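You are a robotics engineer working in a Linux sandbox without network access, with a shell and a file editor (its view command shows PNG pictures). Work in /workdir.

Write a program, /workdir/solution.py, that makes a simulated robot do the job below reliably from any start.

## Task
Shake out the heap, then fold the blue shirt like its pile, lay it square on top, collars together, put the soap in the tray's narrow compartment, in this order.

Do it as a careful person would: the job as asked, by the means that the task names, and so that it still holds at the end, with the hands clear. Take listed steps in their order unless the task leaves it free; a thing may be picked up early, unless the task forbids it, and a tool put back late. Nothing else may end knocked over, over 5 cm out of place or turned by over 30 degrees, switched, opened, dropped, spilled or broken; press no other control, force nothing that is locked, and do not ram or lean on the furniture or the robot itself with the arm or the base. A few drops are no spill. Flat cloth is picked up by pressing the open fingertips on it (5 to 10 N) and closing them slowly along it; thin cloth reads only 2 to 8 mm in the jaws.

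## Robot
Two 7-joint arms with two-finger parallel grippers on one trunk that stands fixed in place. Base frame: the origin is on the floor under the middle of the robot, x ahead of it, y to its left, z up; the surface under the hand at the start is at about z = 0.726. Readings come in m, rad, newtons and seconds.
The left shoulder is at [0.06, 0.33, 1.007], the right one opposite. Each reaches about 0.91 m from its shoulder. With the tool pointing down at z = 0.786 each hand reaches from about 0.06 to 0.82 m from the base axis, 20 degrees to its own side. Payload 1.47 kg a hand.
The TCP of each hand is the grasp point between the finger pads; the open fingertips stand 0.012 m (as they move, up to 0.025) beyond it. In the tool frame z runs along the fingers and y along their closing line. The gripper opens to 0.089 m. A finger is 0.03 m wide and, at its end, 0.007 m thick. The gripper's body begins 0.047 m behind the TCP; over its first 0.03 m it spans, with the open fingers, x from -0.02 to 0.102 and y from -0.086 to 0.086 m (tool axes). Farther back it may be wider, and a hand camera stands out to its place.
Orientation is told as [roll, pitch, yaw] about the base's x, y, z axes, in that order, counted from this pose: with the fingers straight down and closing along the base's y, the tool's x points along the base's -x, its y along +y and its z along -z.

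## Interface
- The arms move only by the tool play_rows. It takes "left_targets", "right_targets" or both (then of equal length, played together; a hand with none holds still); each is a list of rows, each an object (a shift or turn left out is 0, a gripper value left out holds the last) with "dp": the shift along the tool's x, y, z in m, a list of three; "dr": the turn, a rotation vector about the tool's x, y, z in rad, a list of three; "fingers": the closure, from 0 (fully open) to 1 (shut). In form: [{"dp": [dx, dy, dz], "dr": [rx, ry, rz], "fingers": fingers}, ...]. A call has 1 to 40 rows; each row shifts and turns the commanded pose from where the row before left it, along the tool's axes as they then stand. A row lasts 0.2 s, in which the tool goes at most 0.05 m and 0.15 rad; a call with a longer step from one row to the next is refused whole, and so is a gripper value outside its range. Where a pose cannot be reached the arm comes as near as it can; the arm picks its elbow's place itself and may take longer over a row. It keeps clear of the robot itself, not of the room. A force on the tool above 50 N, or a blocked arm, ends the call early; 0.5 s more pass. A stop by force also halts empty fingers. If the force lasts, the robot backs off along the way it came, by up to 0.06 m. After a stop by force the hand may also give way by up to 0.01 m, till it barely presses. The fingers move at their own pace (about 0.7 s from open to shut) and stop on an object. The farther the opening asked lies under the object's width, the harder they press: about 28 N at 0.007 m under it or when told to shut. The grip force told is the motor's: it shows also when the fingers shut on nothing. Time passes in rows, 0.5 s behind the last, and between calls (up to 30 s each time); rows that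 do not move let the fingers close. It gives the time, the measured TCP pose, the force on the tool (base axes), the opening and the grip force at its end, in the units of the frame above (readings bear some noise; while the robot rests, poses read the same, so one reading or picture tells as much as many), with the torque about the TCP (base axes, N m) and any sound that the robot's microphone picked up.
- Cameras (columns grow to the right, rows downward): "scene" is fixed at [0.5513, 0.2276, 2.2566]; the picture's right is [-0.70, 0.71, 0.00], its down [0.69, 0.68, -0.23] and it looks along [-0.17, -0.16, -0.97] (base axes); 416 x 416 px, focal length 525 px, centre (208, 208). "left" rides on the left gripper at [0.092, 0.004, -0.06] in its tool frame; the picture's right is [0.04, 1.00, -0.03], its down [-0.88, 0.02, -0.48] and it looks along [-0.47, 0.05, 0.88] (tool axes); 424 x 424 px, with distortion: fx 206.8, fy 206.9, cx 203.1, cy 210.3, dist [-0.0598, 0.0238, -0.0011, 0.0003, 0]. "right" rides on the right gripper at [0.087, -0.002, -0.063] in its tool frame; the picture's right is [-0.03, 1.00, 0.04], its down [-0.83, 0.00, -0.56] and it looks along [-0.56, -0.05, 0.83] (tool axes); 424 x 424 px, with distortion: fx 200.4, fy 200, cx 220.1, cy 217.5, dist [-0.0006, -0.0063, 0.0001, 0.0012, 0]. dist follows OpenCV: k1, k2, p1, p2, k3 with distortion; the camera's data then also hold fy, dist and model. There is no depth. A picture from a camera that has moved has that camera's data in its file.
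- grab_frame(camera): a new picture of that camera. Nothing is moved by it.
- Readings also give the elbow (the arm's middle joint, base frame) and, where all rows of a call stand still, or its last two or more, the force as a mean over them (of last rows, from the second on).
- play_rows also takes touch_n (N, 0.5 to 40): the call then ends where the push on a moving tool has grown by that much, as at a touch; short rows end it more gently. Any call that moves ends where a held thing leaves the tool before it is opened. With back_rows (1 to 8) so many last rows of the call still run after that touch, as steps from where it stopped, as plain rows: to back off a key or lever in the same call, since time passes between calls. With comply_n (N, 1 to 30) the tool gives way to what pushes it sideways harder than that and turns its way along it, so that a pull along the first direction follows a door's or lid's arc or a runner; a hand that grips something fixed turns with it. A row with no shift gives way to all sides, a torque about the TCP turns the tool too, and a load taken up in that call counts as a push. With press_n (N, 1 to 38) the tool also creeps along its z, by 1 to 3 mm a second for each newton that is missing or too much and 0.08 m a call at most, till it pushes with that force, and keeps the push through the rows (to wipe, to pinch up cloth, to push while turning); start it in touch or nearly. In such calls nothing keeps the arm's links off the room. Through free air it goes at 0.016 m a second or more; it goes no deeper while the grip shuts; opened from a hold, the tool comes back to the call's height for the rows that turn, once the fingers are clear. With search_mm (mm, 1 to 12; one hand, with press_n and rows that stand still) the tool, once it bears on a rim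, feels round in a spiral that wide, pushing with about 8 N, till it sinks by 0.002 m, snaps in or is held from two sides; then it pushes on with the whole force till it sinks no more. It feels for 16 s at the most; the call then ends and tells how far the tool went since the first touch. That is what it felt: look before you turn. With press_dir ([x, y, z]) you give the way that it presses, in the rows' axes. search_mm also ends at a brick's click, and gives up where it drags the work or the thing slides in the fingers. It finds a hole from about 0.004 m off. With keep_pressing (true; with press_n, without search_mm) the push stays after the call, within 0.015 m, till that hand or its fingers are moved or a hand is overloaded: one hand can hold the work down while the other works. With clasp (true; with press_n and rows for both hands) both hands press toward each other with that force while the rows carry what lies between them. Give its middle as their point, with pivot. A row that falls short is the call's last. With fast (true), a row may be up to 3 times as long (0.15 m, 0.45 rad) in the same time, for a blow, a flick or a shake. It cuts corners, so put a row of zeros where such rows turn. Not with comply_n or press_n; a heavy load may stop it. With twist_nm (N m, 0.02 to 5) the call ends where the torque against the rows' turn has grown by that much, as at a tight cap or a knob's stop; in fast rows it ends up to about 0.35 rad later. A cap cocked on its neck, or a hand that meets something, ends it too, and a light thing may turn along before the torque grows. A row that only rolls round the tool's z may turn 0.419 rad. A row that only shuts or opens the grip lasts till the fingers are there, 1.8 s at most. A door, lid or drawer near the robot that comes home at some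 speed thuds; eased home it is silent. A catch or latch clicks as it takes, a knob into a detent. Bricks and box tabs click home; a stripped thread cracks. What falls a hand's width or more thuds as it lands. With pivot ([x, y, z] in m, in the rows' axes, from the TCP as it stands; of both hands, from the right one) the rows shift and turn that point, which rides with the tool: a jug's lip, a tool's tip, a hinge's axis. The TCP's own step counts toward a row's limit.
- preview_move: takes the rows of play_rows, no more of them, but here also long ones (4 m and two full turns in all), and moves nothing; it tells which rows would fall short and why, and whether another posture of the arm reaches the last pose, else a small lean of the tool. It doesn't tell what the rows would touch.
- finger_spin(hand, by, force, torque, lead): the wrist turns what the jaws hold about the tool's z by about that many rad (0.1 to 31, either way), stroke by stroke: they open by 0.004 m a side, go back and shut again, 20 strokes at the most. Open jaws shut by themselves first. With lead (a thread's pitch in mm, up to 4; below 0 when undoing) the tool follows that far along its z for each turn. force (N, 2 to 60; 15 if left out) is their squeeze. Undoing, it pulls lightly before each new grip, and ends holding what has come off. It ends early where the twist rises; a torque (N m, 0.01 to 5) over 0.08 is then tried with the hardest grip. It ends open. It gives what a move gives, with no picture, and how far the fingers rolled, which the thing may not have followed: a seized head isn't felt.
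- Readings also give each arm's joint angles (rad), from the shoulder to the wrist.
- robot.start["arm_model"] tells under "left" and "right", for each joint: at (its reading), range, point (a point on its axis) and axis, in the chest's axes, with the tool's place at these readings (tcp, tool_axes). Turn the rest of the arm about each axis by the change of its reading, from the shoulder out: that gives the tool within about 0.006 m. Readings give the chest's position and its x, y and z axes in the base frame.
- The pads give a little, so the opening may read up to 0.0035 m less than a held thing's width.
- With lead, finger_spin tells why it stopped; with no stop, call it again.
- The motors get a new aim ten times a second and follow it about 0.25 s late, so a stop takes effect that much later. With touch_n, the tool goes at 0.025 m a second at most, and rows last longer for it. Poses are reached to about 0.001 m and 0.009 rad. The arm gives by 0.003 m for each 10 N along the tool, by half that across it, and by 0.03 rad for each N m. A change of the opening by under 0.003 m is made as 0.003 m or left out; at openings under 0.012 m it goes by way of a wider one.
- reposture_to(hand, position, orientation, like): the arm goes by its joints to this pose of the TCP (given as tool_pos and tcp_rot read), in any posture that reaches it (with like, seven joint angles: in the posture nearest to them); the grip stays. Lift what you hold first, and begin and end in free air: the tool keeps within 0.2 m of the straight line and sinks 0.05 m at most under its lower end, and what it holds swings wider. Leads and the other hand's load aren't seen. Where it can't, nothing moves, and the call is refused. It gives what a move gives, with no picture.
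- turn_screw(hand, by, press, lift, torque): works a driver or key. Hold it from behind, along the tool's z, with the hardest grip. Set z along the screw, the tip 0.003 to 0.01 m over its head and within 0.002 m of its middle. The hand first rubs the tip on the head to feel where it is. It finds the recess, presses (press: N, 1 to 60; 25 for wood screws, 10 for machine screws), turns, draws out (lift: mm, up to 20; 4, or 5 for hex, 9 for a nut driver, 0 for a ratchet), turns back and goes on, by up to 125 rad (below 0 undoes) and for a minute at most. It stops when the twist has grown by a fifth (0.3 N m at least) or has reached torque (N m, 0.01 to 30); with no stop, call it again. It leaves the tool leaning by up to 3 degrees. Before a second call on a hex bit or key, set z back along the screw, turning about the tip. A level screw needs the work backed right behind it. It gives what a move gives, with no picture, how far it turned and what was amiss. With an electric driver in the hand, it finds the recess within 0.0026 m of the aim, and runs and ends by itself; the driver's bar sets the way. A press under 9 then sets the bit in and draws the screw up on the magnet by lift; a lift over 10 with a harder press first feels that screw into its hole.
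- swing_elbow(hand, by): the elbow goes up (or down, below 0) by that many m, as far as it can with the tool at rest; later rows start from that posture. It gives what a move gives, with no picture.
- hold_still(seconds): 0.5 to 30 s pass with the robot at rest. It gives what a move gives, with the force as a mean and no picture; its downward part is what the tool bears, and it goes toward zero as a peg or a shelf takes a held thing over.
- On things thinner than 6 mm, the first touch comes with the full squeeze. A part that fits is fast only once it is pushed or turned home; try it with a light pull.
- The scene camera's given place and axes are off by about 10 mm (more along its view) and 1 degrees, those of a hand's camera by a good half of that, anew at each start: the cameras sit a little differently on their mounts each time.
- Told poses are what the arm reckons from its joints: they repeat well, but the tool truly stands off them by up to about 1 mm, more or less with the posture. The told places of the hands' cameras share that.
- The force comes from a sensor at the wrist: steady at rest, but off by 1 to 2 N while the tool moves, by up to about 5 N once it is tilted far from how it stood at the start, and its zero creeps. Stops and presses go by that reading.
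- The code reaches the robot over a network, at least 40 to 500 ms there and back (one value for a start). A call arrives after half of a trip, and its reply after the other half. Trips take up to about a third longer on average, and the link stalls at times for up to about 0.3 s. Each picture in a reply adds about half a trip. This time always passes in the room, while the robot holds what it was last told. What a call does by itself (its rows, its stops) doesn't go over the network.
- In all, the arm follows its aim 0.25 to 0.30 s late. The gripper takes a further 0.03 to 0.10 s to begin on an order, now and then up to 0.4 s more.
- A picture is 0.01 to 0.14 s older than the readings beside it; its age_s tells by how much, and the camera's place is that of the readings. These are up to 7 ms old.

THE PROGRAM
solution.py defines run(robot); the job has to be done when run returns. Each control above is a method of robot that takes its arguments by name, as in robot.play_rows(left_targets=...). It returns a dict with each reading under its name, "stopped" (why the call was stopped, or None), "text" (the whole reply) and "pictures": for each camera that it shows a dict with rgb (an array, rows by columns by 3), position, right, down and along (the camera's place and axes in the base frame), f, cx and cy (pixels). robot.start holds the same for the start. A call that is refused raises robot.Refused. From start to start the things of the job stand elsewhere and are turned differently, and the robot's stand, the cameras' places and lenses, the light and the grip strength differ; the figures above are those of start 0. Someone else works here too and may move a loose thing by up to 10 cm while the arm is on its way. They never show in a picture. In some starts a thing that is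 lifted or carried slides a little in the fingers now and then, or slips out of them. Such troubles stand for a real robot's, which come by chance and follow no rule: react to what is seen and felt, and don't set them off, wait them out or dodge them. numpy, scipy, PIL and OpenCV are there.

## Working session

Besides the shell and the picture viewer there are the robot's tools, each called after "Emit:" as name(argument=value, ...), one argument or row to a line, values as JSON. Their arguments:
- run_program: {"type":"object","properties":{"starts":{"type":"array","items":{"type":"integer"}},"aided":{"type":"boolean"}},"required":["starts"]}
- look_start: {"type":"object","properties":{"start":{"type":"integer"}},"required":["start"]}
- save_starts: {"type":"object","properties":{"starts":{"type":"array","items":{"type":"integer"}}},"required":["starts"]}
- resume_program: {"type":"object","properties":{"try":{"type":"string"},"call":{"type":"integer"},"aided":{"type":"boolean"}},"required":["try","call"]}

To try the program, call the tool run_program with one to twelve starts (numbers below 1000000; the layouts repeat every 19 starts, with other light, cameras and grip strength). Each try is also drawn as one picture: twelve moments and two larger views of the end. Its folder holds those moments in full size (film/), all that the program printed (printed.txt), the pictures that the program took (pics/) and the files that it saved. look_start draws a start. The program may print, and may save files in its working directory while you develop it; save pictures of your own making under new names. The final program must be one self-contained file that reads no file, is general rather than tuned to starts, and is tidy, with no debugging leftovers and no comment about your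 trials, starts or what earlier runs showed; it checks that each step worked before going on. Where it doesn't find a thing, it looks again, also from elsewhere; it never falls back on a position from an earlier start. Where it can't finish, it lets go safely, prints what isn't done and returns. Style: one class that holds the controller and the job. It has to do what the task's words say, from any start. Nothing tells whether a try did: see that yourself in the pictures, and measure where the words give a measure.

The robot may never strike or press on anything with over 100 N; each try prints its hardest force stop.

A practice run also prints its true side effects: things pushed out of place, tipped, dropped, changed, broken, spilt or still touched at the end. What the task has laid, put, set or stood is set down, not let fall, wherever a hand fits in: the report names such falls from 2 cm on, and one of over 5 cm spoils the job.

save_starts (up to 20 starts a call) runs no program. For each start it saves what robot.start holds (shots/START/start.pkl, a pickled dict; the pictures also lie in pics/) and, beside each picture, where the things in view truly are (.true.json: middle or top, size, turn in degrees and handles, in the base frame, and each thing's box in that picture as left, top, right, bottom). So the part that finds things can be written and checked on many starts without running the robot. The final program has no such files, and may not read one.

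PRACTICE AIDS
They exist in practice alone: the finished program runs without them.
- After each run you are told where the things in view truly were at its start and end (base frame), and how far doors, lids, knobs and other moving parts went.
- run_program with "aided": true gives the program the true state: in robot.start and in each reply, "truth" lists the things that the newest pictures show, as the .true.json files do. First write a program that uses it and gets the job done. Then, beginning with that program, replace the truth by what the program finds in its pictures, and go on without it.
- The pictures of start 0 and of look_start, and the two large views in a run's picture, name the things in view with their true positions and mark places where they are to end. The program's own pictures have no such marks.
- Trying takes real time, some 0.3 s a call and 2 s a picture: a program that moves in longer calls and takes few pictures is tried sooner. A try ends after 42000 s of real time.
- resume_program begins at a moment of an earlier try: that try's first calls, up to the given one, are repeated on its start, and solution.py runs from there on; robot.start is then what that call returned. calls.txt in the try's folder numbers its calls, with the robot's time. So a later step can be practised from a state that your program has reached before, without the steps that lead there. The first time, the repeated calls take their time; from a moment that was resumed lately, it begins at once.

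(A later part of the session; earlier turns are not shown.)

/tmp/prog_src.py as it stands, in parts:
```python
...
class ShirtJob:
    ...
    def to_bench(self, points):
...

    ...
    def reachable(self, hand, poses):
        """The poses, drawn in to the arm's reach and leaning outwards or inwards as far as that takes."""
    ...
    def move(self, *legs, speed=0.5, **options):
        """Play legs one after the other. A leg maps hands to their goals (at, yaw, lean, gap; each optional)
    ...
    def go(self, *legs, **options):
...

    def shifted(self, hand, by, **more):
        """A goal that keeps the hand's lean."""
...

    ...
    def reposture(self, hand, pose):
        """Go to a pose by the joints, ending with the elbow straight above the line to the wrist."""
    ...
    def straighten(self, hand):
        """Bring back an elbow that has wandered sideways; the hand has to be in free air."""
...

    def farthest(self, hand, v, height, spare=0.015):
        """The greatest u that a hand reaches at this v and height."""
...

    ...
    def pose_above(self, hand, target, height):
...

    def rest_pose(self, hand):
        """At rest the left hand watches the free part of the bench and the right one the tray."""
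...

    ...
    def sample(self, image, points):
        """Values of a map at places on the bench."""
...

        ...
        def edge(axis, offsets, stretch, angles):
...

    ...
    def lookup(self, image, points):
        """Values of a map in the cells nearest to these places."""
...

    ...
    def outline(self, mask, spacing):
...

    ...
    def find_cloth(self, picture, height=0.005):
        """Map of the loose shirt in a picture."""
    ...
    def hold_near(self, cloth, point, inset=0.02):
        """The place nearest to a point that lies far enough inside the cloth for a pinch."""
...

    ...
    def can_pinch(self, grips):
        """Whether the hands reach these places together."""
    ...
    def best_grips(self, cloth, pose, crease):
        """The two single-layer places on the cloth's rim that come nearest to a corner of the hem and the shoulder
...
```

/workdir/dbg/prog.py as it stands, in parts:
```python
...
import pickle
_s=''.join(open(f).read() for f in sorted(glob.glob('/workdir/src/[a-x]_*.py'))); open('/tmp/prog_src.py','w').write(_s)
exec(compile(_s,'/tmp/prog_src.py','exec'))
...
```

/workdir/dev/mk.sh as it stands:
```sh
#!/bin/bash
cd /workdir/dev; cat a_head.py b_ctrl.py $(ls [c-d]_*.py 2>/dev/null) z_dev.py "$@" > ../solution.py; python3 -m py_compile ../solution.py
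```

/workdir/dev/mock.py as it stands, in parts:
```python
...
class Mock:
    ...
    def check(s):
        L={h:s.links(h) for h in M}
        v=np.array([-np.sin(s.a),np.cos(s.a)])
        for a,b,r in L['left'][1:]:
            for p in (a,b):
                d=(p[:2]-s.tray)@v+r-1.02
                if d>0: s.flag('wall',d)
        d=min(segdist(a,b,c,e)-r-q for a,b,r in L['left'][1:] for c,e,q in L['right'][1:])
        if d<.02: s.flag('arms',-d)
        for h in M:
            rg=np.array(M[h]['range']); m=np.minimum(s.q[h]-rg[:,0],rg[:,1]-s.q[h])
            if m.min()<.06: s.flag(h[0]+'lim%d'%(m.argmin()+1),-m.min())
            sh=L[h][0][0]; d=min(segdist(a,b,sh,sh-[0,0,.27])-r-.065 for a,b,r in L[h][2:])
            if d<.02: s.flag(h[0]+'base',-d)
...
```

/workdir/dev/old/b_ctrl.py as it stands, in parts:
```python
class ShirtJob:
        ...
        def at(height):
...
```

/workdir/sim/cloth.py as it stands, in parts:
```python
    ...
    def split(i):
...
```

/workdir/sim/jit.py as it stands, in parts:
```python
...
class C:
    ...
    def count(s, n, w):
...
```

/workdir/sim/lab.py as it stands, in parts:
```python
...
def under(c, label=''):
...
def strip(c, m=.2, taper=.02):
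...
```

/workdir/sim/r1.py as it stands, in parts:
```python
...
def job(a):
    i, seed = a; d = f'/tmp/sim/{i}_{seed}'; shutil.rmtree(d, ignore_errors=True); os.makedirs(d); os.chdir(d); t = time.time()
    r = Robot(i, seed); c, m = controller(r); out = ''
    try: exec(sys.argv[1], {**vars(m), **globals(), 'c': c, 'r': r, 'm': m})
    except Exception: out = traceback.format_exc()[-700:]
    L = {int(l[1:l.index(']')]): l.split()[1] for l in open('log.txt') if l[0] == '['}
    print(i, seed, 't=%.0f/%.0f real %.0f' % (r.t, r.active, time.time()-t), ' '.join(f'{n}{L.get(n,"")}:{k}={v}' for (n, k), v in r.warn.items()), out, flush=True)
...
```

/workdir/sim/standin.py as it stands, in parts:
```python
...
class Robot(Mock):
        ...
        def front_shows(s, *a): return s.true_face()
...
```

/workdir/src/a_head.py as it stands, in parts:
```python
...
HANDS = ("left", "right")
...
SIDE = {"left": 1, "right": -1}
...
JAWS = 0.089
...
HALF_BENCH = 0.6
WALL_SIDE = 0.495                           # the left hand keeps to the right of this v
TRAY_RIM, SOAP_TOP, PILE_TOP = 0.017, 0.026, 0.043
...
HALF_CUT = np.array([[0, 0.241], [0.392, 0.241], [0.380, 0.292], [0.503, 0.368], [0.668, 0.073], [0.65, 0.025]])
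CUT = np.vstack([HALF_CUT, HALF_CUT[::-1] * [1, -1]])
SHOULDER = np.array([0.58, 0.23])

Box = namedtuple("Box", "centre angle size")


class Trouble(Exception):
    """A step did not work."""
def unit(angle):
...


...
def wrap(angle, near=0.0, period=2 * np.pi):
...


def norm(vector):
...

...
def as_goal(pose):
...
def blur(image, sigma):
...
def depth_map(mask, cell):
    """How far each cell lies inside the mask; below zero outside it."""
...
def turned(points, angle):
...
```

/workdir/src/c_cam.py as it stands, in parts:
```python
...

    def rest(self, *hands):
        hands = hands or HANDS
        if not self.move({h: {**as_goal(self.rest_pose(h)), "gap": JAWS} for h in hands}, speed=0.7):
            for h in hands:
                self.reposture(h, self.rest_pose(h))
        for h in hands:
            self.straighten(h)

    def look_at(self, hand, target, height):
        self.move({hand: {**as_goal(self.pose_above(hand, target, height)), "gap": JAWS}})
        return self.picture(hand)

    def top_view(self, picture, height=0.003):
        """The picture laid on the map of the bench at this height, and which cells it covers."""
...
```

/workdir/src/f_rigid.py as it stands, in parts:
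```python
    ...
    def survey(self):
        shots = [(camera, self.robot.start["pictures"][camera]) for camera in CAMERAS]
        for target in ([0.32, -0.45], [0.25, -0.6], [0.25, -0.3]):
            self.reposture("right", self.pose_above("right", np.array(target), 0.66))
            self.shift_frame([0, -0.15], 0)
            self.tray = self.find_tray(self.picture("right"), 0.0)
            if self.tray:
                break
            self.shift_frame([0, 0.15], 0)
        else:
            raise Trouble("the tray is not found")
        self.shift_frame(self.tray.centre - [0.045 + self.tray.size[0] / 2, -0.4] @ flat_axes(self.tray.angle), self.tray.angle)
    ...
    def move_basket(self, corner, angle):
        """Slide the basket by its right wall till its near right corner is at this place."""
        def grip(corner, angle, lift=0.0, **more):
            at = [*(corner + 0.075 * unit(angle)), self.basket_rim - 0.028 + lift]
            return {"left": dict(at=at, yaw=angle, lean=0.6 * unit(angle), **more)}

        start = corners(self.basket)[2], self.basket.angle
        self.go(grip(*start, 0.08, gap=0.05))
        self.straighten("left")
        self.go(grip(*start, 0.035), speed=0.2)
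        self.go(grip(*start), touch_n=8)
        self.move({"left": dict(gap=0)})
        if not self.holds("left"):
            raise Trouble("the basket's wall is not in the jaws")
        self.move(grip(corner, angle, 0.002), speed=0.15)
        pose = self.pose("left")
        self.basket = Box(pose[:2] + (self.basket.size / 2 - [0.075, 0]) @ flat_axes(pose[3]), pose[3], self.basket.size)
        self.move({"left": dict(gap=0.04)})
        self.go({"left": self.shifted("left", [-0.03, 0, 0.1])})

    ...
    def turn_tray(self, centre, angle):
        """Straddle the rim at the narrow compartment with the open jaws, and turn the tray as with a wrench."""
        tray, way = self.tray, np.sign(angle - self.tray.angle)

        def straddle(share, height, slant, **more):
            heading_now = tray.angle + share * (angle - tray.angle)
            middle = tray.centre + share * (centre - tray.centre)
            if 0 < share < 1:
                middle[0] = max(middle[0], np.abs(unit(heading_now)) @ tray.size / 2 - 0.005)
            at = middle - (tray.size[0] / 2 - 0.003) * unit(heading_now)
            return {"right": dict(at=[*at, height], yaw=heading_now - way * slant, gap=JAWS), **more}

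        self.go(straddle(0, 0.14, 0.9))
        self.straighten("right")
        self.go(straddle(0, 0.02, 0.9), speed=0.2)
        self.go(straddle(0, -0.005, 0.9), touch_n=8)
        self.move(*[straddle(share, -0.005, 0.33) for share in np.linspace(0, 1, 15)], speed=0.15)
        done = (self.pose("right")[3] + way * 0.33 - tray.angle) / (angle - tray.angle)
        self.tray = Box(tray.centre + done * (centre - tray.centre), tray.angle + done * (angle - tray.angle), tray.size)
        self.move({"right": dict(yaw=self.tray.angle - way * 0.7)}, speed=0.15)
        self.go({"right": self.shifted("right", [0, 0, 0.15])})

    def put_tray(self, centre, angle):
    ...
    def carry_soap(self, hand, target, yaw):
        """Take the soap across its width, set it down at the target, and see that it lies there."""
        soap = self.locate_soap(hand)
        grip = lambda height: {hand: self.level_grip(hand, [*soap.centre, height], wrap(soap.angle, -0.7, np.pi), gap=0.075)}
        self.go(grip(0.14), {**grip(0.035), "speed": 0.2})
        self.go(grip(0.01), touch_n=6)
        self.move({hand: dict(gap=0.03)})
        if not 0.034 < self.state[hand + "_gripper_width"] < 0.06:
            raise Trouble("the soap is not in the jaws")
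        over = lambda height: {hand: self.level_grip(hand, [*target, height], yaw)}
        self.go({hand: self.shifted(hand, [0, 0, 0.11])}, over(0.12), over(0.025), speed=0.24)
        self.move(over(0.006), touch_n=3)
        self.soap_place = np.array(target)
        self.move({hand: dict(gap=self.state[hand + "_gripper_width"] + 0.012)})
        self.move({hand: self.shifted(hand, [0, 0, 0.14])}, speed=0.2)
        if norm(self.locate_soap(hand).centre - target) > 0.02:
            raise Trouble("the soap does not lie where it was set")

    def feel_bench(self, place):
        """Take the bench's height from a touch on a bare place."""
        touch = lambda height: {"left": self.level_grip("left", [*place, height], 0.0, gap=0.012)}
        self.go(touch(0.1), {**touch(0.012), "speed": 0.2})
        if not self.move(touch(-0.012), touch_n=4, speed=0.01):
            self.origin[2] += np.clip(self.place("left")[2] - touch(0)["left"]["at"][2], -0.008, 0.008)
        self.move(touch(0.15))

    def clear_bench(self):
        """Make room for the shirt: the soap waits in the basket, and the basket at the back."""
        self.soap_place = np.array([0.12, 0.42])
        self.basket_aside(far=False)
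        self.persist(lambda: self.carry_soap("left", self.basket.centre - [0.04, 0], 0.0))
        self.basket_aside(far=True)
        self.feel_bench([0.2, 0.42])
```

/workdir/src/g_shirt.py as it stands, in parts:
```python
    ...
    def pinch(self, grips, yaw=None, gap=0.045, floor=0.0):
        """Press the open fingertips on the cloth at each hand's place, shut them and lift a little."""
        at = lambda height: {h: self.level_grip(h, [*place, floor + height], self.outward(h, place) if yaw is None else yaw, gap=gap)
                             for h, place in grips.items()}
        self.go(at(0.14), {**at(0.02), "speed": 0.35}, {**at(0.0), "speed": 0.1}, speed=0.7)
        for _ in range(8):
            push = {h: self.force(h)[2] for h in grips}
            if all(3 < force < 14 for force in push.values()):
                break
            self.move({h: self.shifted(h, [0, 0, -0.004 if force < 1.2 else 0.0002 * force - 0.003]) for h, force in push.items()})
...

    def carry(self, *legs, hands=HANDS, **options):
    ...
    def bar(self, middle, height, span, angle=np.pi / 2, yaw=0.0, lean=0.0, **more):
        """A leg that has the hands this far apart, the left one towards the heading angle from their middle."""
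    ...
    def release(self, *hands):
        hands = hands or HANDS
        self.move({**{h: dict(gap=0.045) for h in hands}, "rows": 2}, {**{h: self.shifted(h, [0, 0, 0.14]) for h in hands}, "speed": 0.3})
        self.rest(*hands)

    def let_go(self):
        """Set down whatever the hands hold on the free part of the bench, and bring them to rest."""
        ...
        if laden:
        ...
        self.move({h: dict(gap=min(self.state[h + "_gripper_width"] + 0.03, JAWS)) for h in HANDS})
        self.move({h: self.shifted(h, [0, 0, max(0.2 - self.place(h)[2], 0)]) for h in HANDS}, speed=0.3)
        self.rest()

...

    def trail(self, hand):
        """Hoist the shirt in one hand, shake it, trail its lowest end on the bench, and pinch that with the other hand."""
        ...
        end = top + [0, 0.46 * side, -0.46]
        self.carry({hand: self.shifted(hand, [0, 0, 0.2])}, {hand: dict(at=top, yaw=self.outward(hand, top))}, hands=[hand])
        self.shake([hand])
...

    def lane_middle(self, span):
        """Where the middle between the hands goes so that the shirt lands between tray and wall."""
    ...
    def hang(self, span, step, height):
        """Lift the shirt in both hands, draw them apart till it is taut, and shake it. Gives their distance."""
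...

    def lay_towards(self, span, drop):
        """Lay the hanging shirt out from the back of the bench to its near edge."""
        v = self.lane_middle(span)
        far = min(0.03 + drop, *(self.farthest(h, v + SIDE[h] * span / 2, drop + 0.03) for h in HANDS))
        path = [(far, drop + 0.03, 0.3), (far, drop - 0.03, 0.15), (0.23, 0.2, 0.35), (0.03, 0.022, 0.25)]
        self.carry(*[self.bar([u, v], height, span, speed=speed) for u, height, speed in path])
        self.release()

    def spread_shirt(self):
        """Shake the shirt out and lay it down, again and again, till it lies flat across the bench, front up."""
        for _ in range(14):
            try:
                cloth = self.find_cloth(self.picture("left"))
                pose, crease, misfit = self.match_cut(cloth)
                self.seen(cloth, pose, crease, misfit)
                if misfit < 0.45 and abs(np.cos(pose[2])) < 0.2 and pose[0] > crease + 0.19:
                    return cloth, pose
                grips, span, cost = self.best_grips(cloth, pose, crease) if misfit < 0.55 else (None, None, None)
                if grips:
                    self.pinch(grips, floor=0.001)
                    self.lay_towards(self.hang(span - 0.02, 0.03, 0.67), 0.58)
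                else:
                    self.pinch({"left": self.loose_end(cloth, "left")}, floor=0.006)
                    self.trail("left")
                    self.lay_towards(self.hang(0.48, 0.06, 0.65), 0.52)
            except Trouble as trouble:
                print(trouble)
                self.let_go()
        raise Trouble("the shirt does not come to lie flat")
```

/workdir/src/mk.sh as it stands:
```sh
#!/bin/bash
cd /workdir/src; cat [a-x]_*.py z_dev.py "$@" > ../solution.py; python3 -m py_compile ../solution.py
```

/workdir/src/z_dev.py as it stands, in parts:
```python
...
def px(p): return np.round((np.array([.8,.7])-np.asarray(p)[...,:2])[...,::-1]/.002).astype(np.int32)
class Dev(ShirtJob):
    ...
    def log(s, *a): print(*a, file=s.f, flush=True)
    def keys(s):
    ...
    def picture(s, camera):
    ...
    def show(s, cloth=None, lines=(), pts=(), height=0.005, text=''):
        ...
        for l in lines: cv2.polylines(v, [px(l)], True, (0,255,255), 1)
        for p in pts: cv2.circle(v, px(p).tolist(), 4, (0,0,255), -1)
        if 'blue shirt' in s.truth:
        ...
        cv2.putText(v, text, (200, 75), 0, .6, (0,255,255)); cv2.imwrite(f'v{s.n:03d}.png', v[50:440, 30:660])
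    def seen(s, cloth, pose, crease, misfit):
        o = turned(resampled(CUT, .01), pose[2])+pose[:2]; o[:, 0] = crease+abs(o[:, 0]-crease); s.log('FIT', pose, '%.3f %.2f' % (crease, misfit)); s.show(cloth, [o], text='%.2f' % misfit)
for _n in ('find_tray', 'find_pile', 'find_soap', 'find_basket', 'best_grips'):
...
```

View /workdir/dbg/t.png

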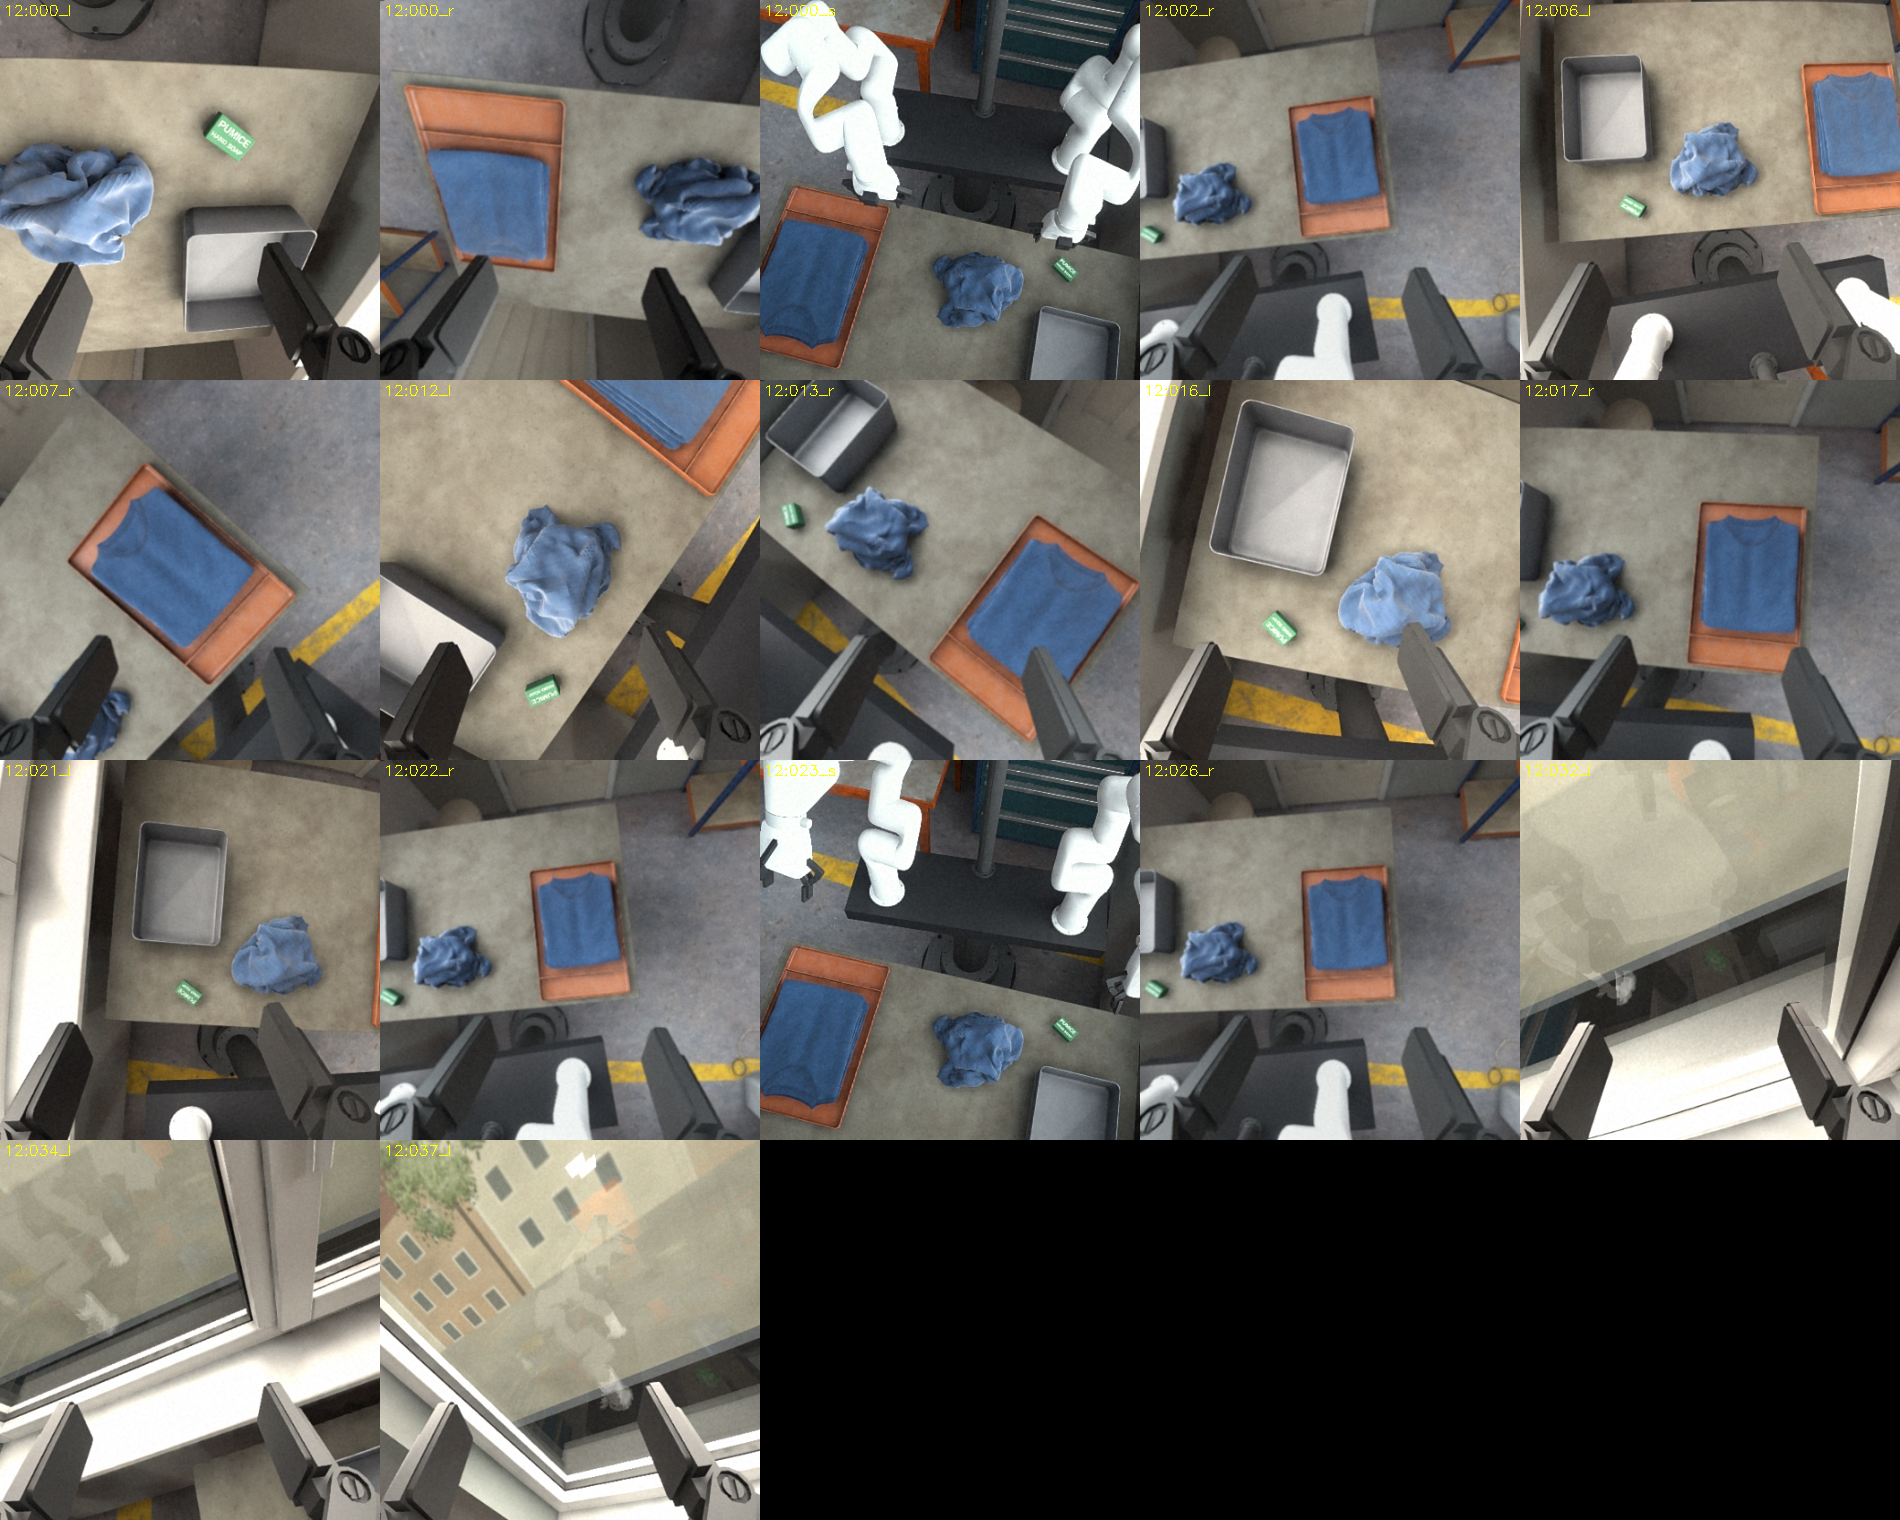

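```bash
cd /workdir; cat > dbg/ed.py <<'E'
def sub(p, *pairs):
    p = p if '/' in p else '/workdir/src/'+p; s = open(p).read()
    for a, b in zip(pairs[::2], pairs[1::2]):
        assert s.count(a) == 1, (s.count(a), a); s = s.replace(a, b)
    open(p, 'w').write(s)
def put(text, after=None):
    """replace the method of that name wherever it stands in src (or add it after another)"""
    import re, glob
    text = text.strip('\n')+'\n\n'; name = after or re.search(r'def (\w+)', text)[1]
    for p in glob.glob('/workdir/src/[a-x]_*.py'):
        s = open(p).read(); m = re.search(r'^    def %s\(.*?(?=^    def |^    # ----|^\S|\Z)' % name, s, re.S | re.M)
        if m: open(p, 'w').write(s[:m.start()]+(m[0].rstrip('\n')+'\n\n' if after else '')+(text if '\n' in text.strip() else '')+s[m.end():]); return
    raise KeyError(name)
E
cat > /tmp/p.py <<'E'
import sys; sys.path.insert(0,'/workdir/dbg'); from ed import *
sub('/workdir/sim/r1.py', "if l[0] == '['}", "if l[0] == '[' and l[1:l.index(']')].isdigit()}")
sub('/workdir/dev/mock.py', "d=(p[:2]-s.tray)@v+r-1.02", "d=(p[:2]-s.tray)@v+r-(1.03 if p[2]<.95 else 1.06 if (p[:2]-s.tray)@[v[1],-v[0]]<-.5 else 1.11)")
sub('a_head.py', "WALL_SIDE = 0.495 ", "WALL_SIDE = 0.52  ")
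put('''
    def rest(self, *hands):
        self.travel({h: as_goal(self.rest_pose(h)) for h in hands or HANDS})
''')
put('''
    def look_at(self, hand, target, height):
        self.travel({hand: as_goal(self.pose_above(hand, target, height))})
        return self.picture(hand)
''')
put('''
    def travel(self, goals):
        """Take empty hands through free air to their goals by the joints, which keeps the elbows up."""
        for hands in (list(goals), list(goals)[::-1]):
            try:
                for h in hands:
                    pose = self.reachable(h, [[*goals[h]["at"], goals[h]["yaw"], *goals[h].get("lean", (0, 0))]])[0]
                    if norm(pose - self.pose(h)) > 0.03:
                        self.reposture(h, pose)
                return
            except self.robot.Refused:
                pass
        self.go(goals)
''', 'reposture')
sub('f_rigid.py', '''        self.go(grip(*start, 0.08, gap=0.05))
        self.straighten("left")
        self.go(grip(*start, 0.035), speed=0.2)''', '''        self.travel(grip(*start, 0.1))
        self.go(grip(*start, 0.035, gap=0.05), speed=0.2)''',
'''        self.go(straddle(0, 0.14, 0.9))
        self.straighten("right")''', '''        self.travel(straddle(0, 0.15, 0.9))''',
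'''self.shifted("left", [-0.03, 0, 0.1])})''', '''self.shifted("left", [-0.03, 0, 0.1])}, {"left": dict(gap=JAWS)})''',
'''            return {"right": dict(at=[*at, height], yaw=heading_now - way * slant, gap=JAWS), **more}''', '''            yaw = heading_now - way * slant
            return {"right": dict(at=[*at, height], yaw=yaw, lean=0.15 * unit(yaw), gap=JAWS)}''', 'slant, **more):', 'slant):',
'''        self.go(grip(0.14), {**grip(0.035), "speed": 0.2})''', '''        self.travel(grip(0.15))
        self.go(grip(0.035), speed=0.2)''',
'''[0, 0, 0.14])}, speed=0.2)''', '''[0, 0, 0.14])}, {hand: dict(gap=JAWS)}, speed=0.2)''',
'''        self.go(touch(0.1), {**touch(0.012), "speed": 0.2})''', '''        self.travel(touch(0.12))
        self.go(touch(0.012), speed=0.2)''', '''        self.move(touch(0.15))''', '''        self.move(touch(0.15), {"left": dict(gap=JAWS)})''',
'''        self.feel_bench([0.2, 0.42])
''', '''        self.feel_bench([0.2, 0.42])
        self.rest()
''')
sub('g_shirt.py', '''        self.go(at(0.14), {**at(0.02), "speed": 0.35}, {**at(0.0), "speed": 0.1}, speed=0.7)''', '''        self.travel(at(0.14))
        self.go(at(0.02), {**at(0.0), "speed": 0.1}, speed=0.35)''',
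'''[0, 0, 0.14]) for h in hands}, "speed": 0.3})''', '''[0, 0, 0.14]) for h in hands}, "speed": 0.3},
                  {h: dict(gap=JAWS) for h in hands})''', '''for h in HANDS}, speed=0.3)
        self.rest()''', '''for h in HANDS}, {h: dict(gap=JAWS) for h in HANDS}, speed=0.3)
        self.rest()''')
put('''
    def fit_outline(self, cloth, outline, pose):
        """Shift and turn an outline from a pose till it lies on the cloth's rim: its pose, and how far off each point stays."""
        depth = depth_map(cloth, self.CELL)
        off = lambda pose: self.sample(depth, pose[:2] + turned(outline, pose[2]))
        for tolerance in (0.05, 0.008):
            pose = optimize.least_squares(off, pose, loss="soft_l1", f_scale=tolerance, x_scale=[1, 1, 3],
                                          jac=lambda pose: optimize.approx_fprime(pose, off, 0.002)).x
        return pose, off(pose)

    def extent(self, cloth, axis, at):
        """From where to where the cloth reaches along an axis of the bench, at this value of the other one."""
        places = self.cells[cloth & (np.abs(self.cells[..., 1 - axis] - at) < 0.008)]
        if not len(places):
            raise Trouble("the shirt is not where it was laid")
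        return np.array([places[:, axis].min(), places[:, axis].max()])
''', 'match_cut')
put('''
    def loose_end(self, cloth):
        """Which hand pinches a corner that sticks out of tangled cloth, and where."""
        rim = self.outline(cloth, 0.01)
        places = self.hold_near(cloth, rim)
        bluntness = self.lookup(blur(cloth, 18), rim) - 0.2 * rim[:, 0] + 0.03 * self.chance.normal(size=len(rim))
        for place in places[np.argsort(bluntness)]:
            for hand in HANDS if place[1] > 0.08 else HANDS[::-1]:
                if self.can_pinch({hand: place}):
                    return hand, place
        raise Trouble("the shirt is out of reach")
''')
put('''
    def lay(self, path, v, span, **hands):
        """Take the hands side by side along a path of (u, height, speed), and let go."""
        for h in HANDS:
            self.straighten(h)
        self.carry(*[self.bar([u, v], height, span, speed=speed, **hands) for u, height, speed in path])
        self.release()

    def common_reach(self, v, span, height):
        return min(self.farthest(h, v + SIDE[h] * span / 2, height) for h in HANDS)
''', 'hang')
put('''
    def lay_towards(self, span, drop):
        """Lay the hanging shirt out from the back of the bench to its near edge. That turns it over."""
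        v = self.lane_middle(span)
        far = min(0.03 + drop, self.common_reach(v, span, drop + 0.03))
        self.lay([(far, drop + 0.03, 0.3), (far, drop - 0.03, 0.15), (0.23, 0.2, 0.35), (0.03, 0.022, 0.25)], v, span)

    def lay_away(self, span):
        """Lay the shirt, which hangs by one side, out from the near edge to the back, with its sleeves tucked under."""
        v = self.lane_middle(span)
        far = min(0.49, self.common_reach(v, span, 0.02))
        self.lay([(0.14, 0.62, 0.25), (0.14, 0.57, 0.15), (0.01, 0.46, 0.25), (0.01, 0.42, 0.2), (far - 0.05, 0.06, 0.3), (far, 0.02, 0.15)], v, span)
''')
put('''
    def spread_shirt(self):
        """Shake the shirt out and lay it down, again and again, till it lies flat across the bench, front up. Gives its pose."""
        for _ in range(14):
            try:
                cloth = self.find_cloth(self.picture("left"))
                pose, crease, misfit = self.match_cut(cloth)
                grips, span, doubt = self.best_grips(cloth, pose, crease) if misfit < 0.55 else (None, None, None)
                if not grips:
                    self.trail(*self.loose_end(cloth))
                    self.lay_towards(self.hang(0.48, 0.06, 0.65), 0.52)
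                    continue
                ready = misfit < 0.45 and doubt < 0.12 and abs(np.cos(pose[2])) < 0.4 and pose[0] > crease + 0.1 and self.front_shows(pose)
                self.pinch(grips, floor=0.001)
                span = self.hang(span - 0.02, 0.03, 0.67)
                if not ready:
                    self.lay_towards(span, 0.58)
                    continue
                self.lay_away(span)
                side = np.sign(np.sin(pose[2]))
                pose, off = self.fit_outline(self.find_cloth(self.picture("left")), BODY, [0.27, self.lane_middle(span) - 0.3 * side, side * np.pi / 2])
                if np.percentile(np.abs(off), 90) < 0.02:
                    return pose
            except Trouble:
                self.let_go()
        raise Trouble("the shirt does not come to lie flat")

    # ---------------------------------------------------------------- folding

    def fold_across(self, pose):
        """Lift the shirt by its side seams so that it doubles over, give it a quarter turn, and lay it down with
        the chest on top. Gives the way that the collar then points along u, 1 or -1."""
        seams = sorted(pose[:2] + turned(np.array([[CROSS_FOLD, 0.218], [CROSS_FOLD, -0.218]]), pose[2]), key=lambda place: -place[0])
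        middle, span, way = np.mean(seams, 0), 0.43, -np.sign(np.sin(pose[2]))
        v = np.clip(self.to_bench([0.06, 0, 0])[1] + 0.17, 0.2, WALL_SIDE - span / 2)
        start, end = (0.04, 0.41) if way < 0 else (0.42, 0.05)
        self.pinch(dict(zip(HANDS, seams)), yaw=0.0)
        self.carry(self.bar(middle, 0.2, span, 0.1, 0.1), self.bar(middle, 0.36, span, 0.6, 0.5), self.bar([0.23, 0.2], 0.4, span, 1.1, 0.8),
                   self.bar([0.23, v], 0.4, span, yaw=1.0), speed=0.35)
        self.lay([(start, 0.4, 0.25), (start, 0.34, 0.15), (end + 0.05 * way, 0.05, 0.3), (end, 0.015, 0.15)], v, span, yaw=1.0)
        return way

    def side_fold_line(self, way):
        """Where to pinch the doubled shirt, at the hem that lies under the chest and at the cross fold; and how far it reaches to the right."""
        cloth = self.find_cloth(self.look_at("left", np.array([0.22, 0.25]), 0.6))
        fold, collar = self.extent(cloth, 0, self.cells[cloth][:, 1].mean())[::int(way)]
        waist, neck = self.extent(cloth, 1, fold + 0.04 * way), self.extent(cloth, 1, collar - 0.012 * way)
        if abs(abs(collar - fold) - 0.35) > 0.03 or abs(np.ptp(waist) - 0.47) > 0.04 or abs(waist.mean() - neck.mean()) > 0.04:
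            raise Trouble("the doubled shirt does not lie square")
        line = [[fold + way * (CROSS_FOLD - 0.035), neck.mean() - SIDE_FOLD], [fold + way * 0.024, waist.mean() - SIDE_FOLD]]
        return np.array(sorted(line)), self.cells[cloth][:, 1].min()

    def fold_onto_pile(self, way):
        """Lift the doubled shirt along its right fold line, so that this side folds back, give it a quarter turn,
        and lay it on the pile so that its other side folds under."""
        _, right = self.side_fold_line(way)
        self.rest("left")
        self.put_tray(np.array([0.175, min(right - 0.025, 0.04) - self.tray.size[0] / 2]), -way * np.pi / 2)
        line, _ = self.side_fold_line(way)
        self.pinch(dict(zip(HANDS, line)), yaw=0.0, gap=0.06, floor=0.003)
        middle, span, pile = line.mean(0), norm(line[0] - line[1]) + 0.008, self.pile
        angle = wrap(pile.angle, np.pi / 2, np.pi)
        aim = pile.centre + (0.027 + span / 2 - pile.size[0] / 2) * unit(pile.angle)
        swing = lambda middle, height, angle, lean, speed: self.bar(middle, height, span, angle, angle - np.pi, lean, speed=speed)
        over = lambda beyond, height, lean, speed: swing(aim + beyond * unit(angle - np.pi / 2), PILE_TOP + height, angle, lean, speed)
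        self.carry(swing(middle, 0.15, np.pi, 0, 0.25), swing(middle, 0.35, 2.6, 0, 0.35), swing((middle + aim) / 2, 0.54, 2.0, 0.4, 0.35), over(-0.1, 0.53, 0.5, 0.35))
        self.carry(over(-0.1, 0.46, 0.5, 0.15), over(0.23, 0.215, 0.5, 0.3), over(0.08, 0.21, 0.3, 0.3), over(-0.04, 0.11, 0.3, 0.3), over(-0.11, 0.03, 0.3, 0.15))
        self.release()
''')
sub('a_head.py', "SHOULDER = np.array([0.58, 0.23])\n", """SHOULDER = np.array([0.58, 0.23])
HALF_BODY = np.vstack([np.linspace([0, 0.02], [0, 0.21], 8), np.linspace([0.02, 0.241], [0.36, 0.241], 12), np.linspace([0.602, 0.19], HALF_CUT[4], 5)])
BODY = np.vstack([HALF_BODY, HALF_BODY[::-1] * [1, -1]])      # the rim that shows wherever the sleeves lie
CROSS_FOLD, SIDE_FOLD = 0.303, 0.12         # where the folds are pinched: from the hem, and from the middle
""")
sub('z_dev.py', '''    def seen(s, cloth, pose, crease, misfit):
''', '''    def true_face(s):
        K = s.keys()[:, :2]; a, b = K[4]-K[:2].mean(0), K[1]-K[0]; return a[0]*b[1]-a[1]*b[0] < 0
    def fit_outline(s, cloth, outline, pose):
        p, off = super().fit_outline(cloth, outline, pose); s.log('OUTLINE', p, np.int32(off*1000)); s.show(cloth, pts=p[:2]+turned(outline, p[2]), text='%.3f' % np.percentile(abs(off), 90)); return p, off
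    def side_fold_line(s, way):
        r = [()]
        try: r = super().side_fold_line(way); s.log('LINE', *r[0], r[1]); return r
        finally: s.show(s.find_cloth(s.last), pts=r[0])
    def match_cut(s, cloth):
        r = super().match_cut(cloth); s.seen(cloth, *r); return r
    def seen(s, cloth, pose, crease, misfit):
''', "px(p).tolist(), 4,", "px(p).tolist(), 3,")
E
python3 /tmp/p.py; cat > /tmp/e.py <<'E'
def experiment(c):
    c.fold_onto_pile(c.fold_across(c.spread_shirt())); c.picture('right'); c.show(height=.055)
E
cat > sim/sh.py <<'E'
import sys,glob,cv2,numpy as np
ds=sum([sorted(glob.glob(a if '/' in a else '/tmp/sim/'+a)) for a in sys.argv[2:]],[]); n=int(sys.argv[1]); rows=[]
for d in ds:
    f=sorted(glob.glob(d+'/v*.png')); f=f[n:] if n<0 else f; ims=[cv2.putText(cv2.imread(x),d.split('/')[-1].replace('start','')+':'+x[-7:-4],(5,30),0,1,(0,255,255),2) for x in f]
    while len(ims)%abs(n): ims.append(ims[0]*0)
    rows+=[np.hstack(ims[i:i+abs(n)]) for i in range(0,len(ims),abs(n))]
im=np.vstack(rows); k=min(1,1950/max(im.shape)); cv2.imwrite('/workdir/dbg/t.png',cv2.resize(im,None,fx=k,fy=k,interpolation=cv2.INTER_AREA))
E
src/mk.sh /tmp/e.py; cd sim; rm -rf /tmp/sim; timeout 500 python3 r1.py 'c.survey(); c.clear_bench()' '[(i,i) for i in range(19)]'; rm -rf /tmp/sim; timeout 500 python3 r1.py 'c.cleared(); experiment(c)' '[(i,i) for i in (15,18,12,6)]'; python3 sh.py 6 '*'
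```

```text
1 1 t=131/0 real 2  
0 0 t=128/0 real 2  
2 2 t=124/0 real 2  
3 3 t=134/0 real 2  
4 4 t=124/0 real 2  
5 5 t=126/0 real 2  
6 6 t=132/0 real 2  
7 7 t=124/0 real 2  
8 8 t=128/0 real 2  
9 9 t=135/0 real 2  
10 10 t=126/0 real 2  
11 11 t=129/0 real 2  
12 12 t=136/0 real 2  
13 13 t=124/0 real 2  
14 14 t=125/0 real 1  
15 15 t=124/0 real 2  
16 16 t=112/0 real 1  
17 17 t=128/0 real 2  
18 18 t=133/0 real 2  
15 15 t=7/0 real 0  Traceback (most recent call last):
  File "/workdir/sim/r1.py", line 7, in job
    try: exec(sys.argv[1], {**vars(m), **globals(), 'c': c, 'r': r, 'm': m})
         ~~~~^^^^^^^^^^^^^^^^^^^^^^^^^^^^^^^^^^^^^^^^^^^^^^^^^^^^^^^^^^^^^^^
  File "<string>", line 1, in <module>
  File "/workdir/solution.py", line 1065, in experiment
    c.fold_onto_pile(c.fold_across(c.spread_shirt())); c.picture('right'); c.show(height=.055)
                                   ~~~~~~~~~~~~~~^^
  File "/workdir/solution.py", line 930, in spread_shirt
    self.trail(*self.loose_end(cloth))
    ~~~~~~~~~~^^^^^^^^^^^^^^^^^^^^^^^^
TypeError: ShirtJob.trail() takes 2 positional arguments but 3 were given

18 18 t=7/0 real 0  Traceback (most recent call last):
  File "/workdir/sim/r1.py", line 7, in job
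    try: exec(sys.argv[1], {**vars(m), **globals(), 'c': c, 'r': r, 'm': m})
         ~~~~^^^^^^^^^^^^^^^^^^^^^^^^^^^^^^^^^^^^^^^^^^^^^^^^^^^^^^^^^^^^^^^
  File "<string>", line 1, in <module>
  File "/workdir/solution.py", line 1065, in experiment
    c.fold_onto_pile(c.fold_across(c.spread_shirt())); c.picture('right'); c.show(height=.055)
                                   ~~~~~~~~~~~~~~^^
  File "/workdir/solution.py", line 930, in spread_shirt
    self.trail(*self.loose_end(cloth))
    ~~~~~~~~~~^^^^^^^^^^^^^^^^^^^^^^^^
TypeError: ShirtJob.trail() takes 2 positional arguments but 3 were given

12 12 t=7/0 real 0  Traceback (most recent call last):
  File "/workdir/sim/r1.py", line 7, in job
    try: exec(sys.argv[1], {**vars(m), **globals(), 'c': c, 'r': r, 'm': m})
         ~~~~^^^^^^^^^^^^^^^^^^^^^^^^^^^^^^^^^^^^^^^^^^^^^^^^^^^^^^^^^^^^^^^
  File "<string>", line 1, in <module>
  File "/workdir/solution.py", line 1065, in experiment
    c.fold_onto_pile(c.fold_across(c.spread_shirt())); c.picture('right'); c.show(height=.055)
                                   ~~~~~~~~~~~~~~^^
  File "/workdir/solution.py", line 930, in spread_shirt
    self.trail(*self.loose_end(cloth))
    ~~~~~~~~~~^^^^^^^^^^^^^^^^^^^^^^^^
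TypeError: ShirtJob.trail() takes 2 positional arguments but 3 were given

6 6 t=7/0 real 0  Traceback (most recent call last):
  File "/workdir/sim/r1.py", line 7, in job
    try: exec(sys.argv[1], {**vars(m), **globals(), 'c': c, 'r': r, 'm': m})
         ~~~~^^^^^^^^^^^^^^^^^^^^^^^^^^^^^^^^^^^^^^^^^^^^^^^^^^^^^^^^^^^^^^^
  File "<string>", line 1, in <module>
  File "/workdir/solution.py", line 1065, in experiment
    c.fold_onto_pile(c.fold_across(c.spread_shirt())); c.picture('right'); c.show(height=.055)
                                   ~~~~~~~~~~~~~~^^
  File "/workdir/solution.py", line 930, in spread_shirt
    self.trail(*self.loose_end(cloth))
    ~~~~~~~~~~^^^^^^^^^^^^^^^^^^^^^^^^
TypeError: ShirtJob.trail() takes 2 positional arguments but 3 were given
```

View /workdir/dbg/t.png

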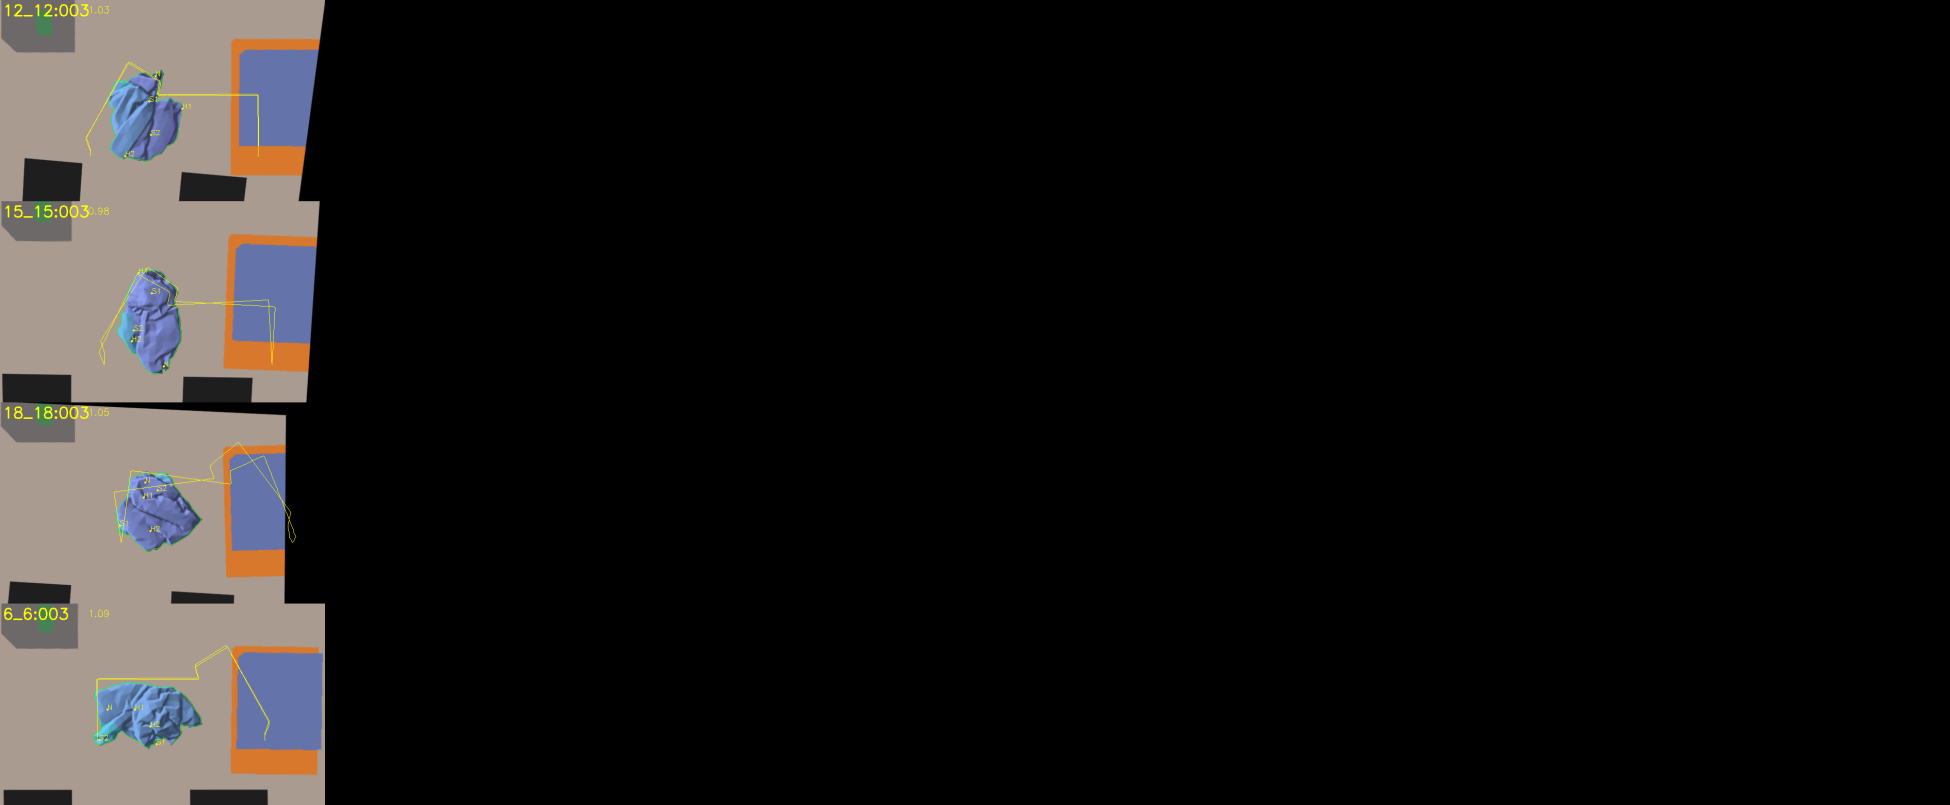

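```bash
cd /workdir; export PYTHONPATH=/workdir/dbg; python3 - <<'E'
from ed import *
sub('g_shirt.py','def trail(self, hand):','def trail(self, hand, place):','''        self.carry({hand: self.shifted(hand, [0, 0, 0.2])}''','''        self.pinch({hand: place}, floor=0.006)
        self.carry({hand: self.shifted(hand, [0, 0, 0.2])}''')
sub('/workdir/sim/r1.py','[-700:]','[-330:]')
E
src/mk.sh /tmp/e.py; cd sim; rm -rf /tmp/sim; timeout 500 python3 r1.py 'c.cleared(); experiment(c)' '[(i,i) for i in (15,18,12,6)]'; python3 sh.py 7 '*'; grep -H "LET GO" /tmp/sim/*/log.txt
```

```text
Traceback (most recent call last):
  File "/workdir/sim/r1.py", line 1, in <module>
    from standin import *
  File "/workdir/sim/standin.py", line 3, in <module>
    import cloth as C
  File "/workdir/sim/cloth.py", line 3, in <module>
    import numpy as np, cv2
ModuleNotFoundError: No module named 'cv2'
Traceback (most recent call last):
  File "/workdir/sim/sh.py", line 1, in <module>
    import sys,glob,cv2,numpy as np
ModuleNotFoundError: No module named 'cv2'
grep: /tmp/sim/*/log.txt: No such file or directory
```

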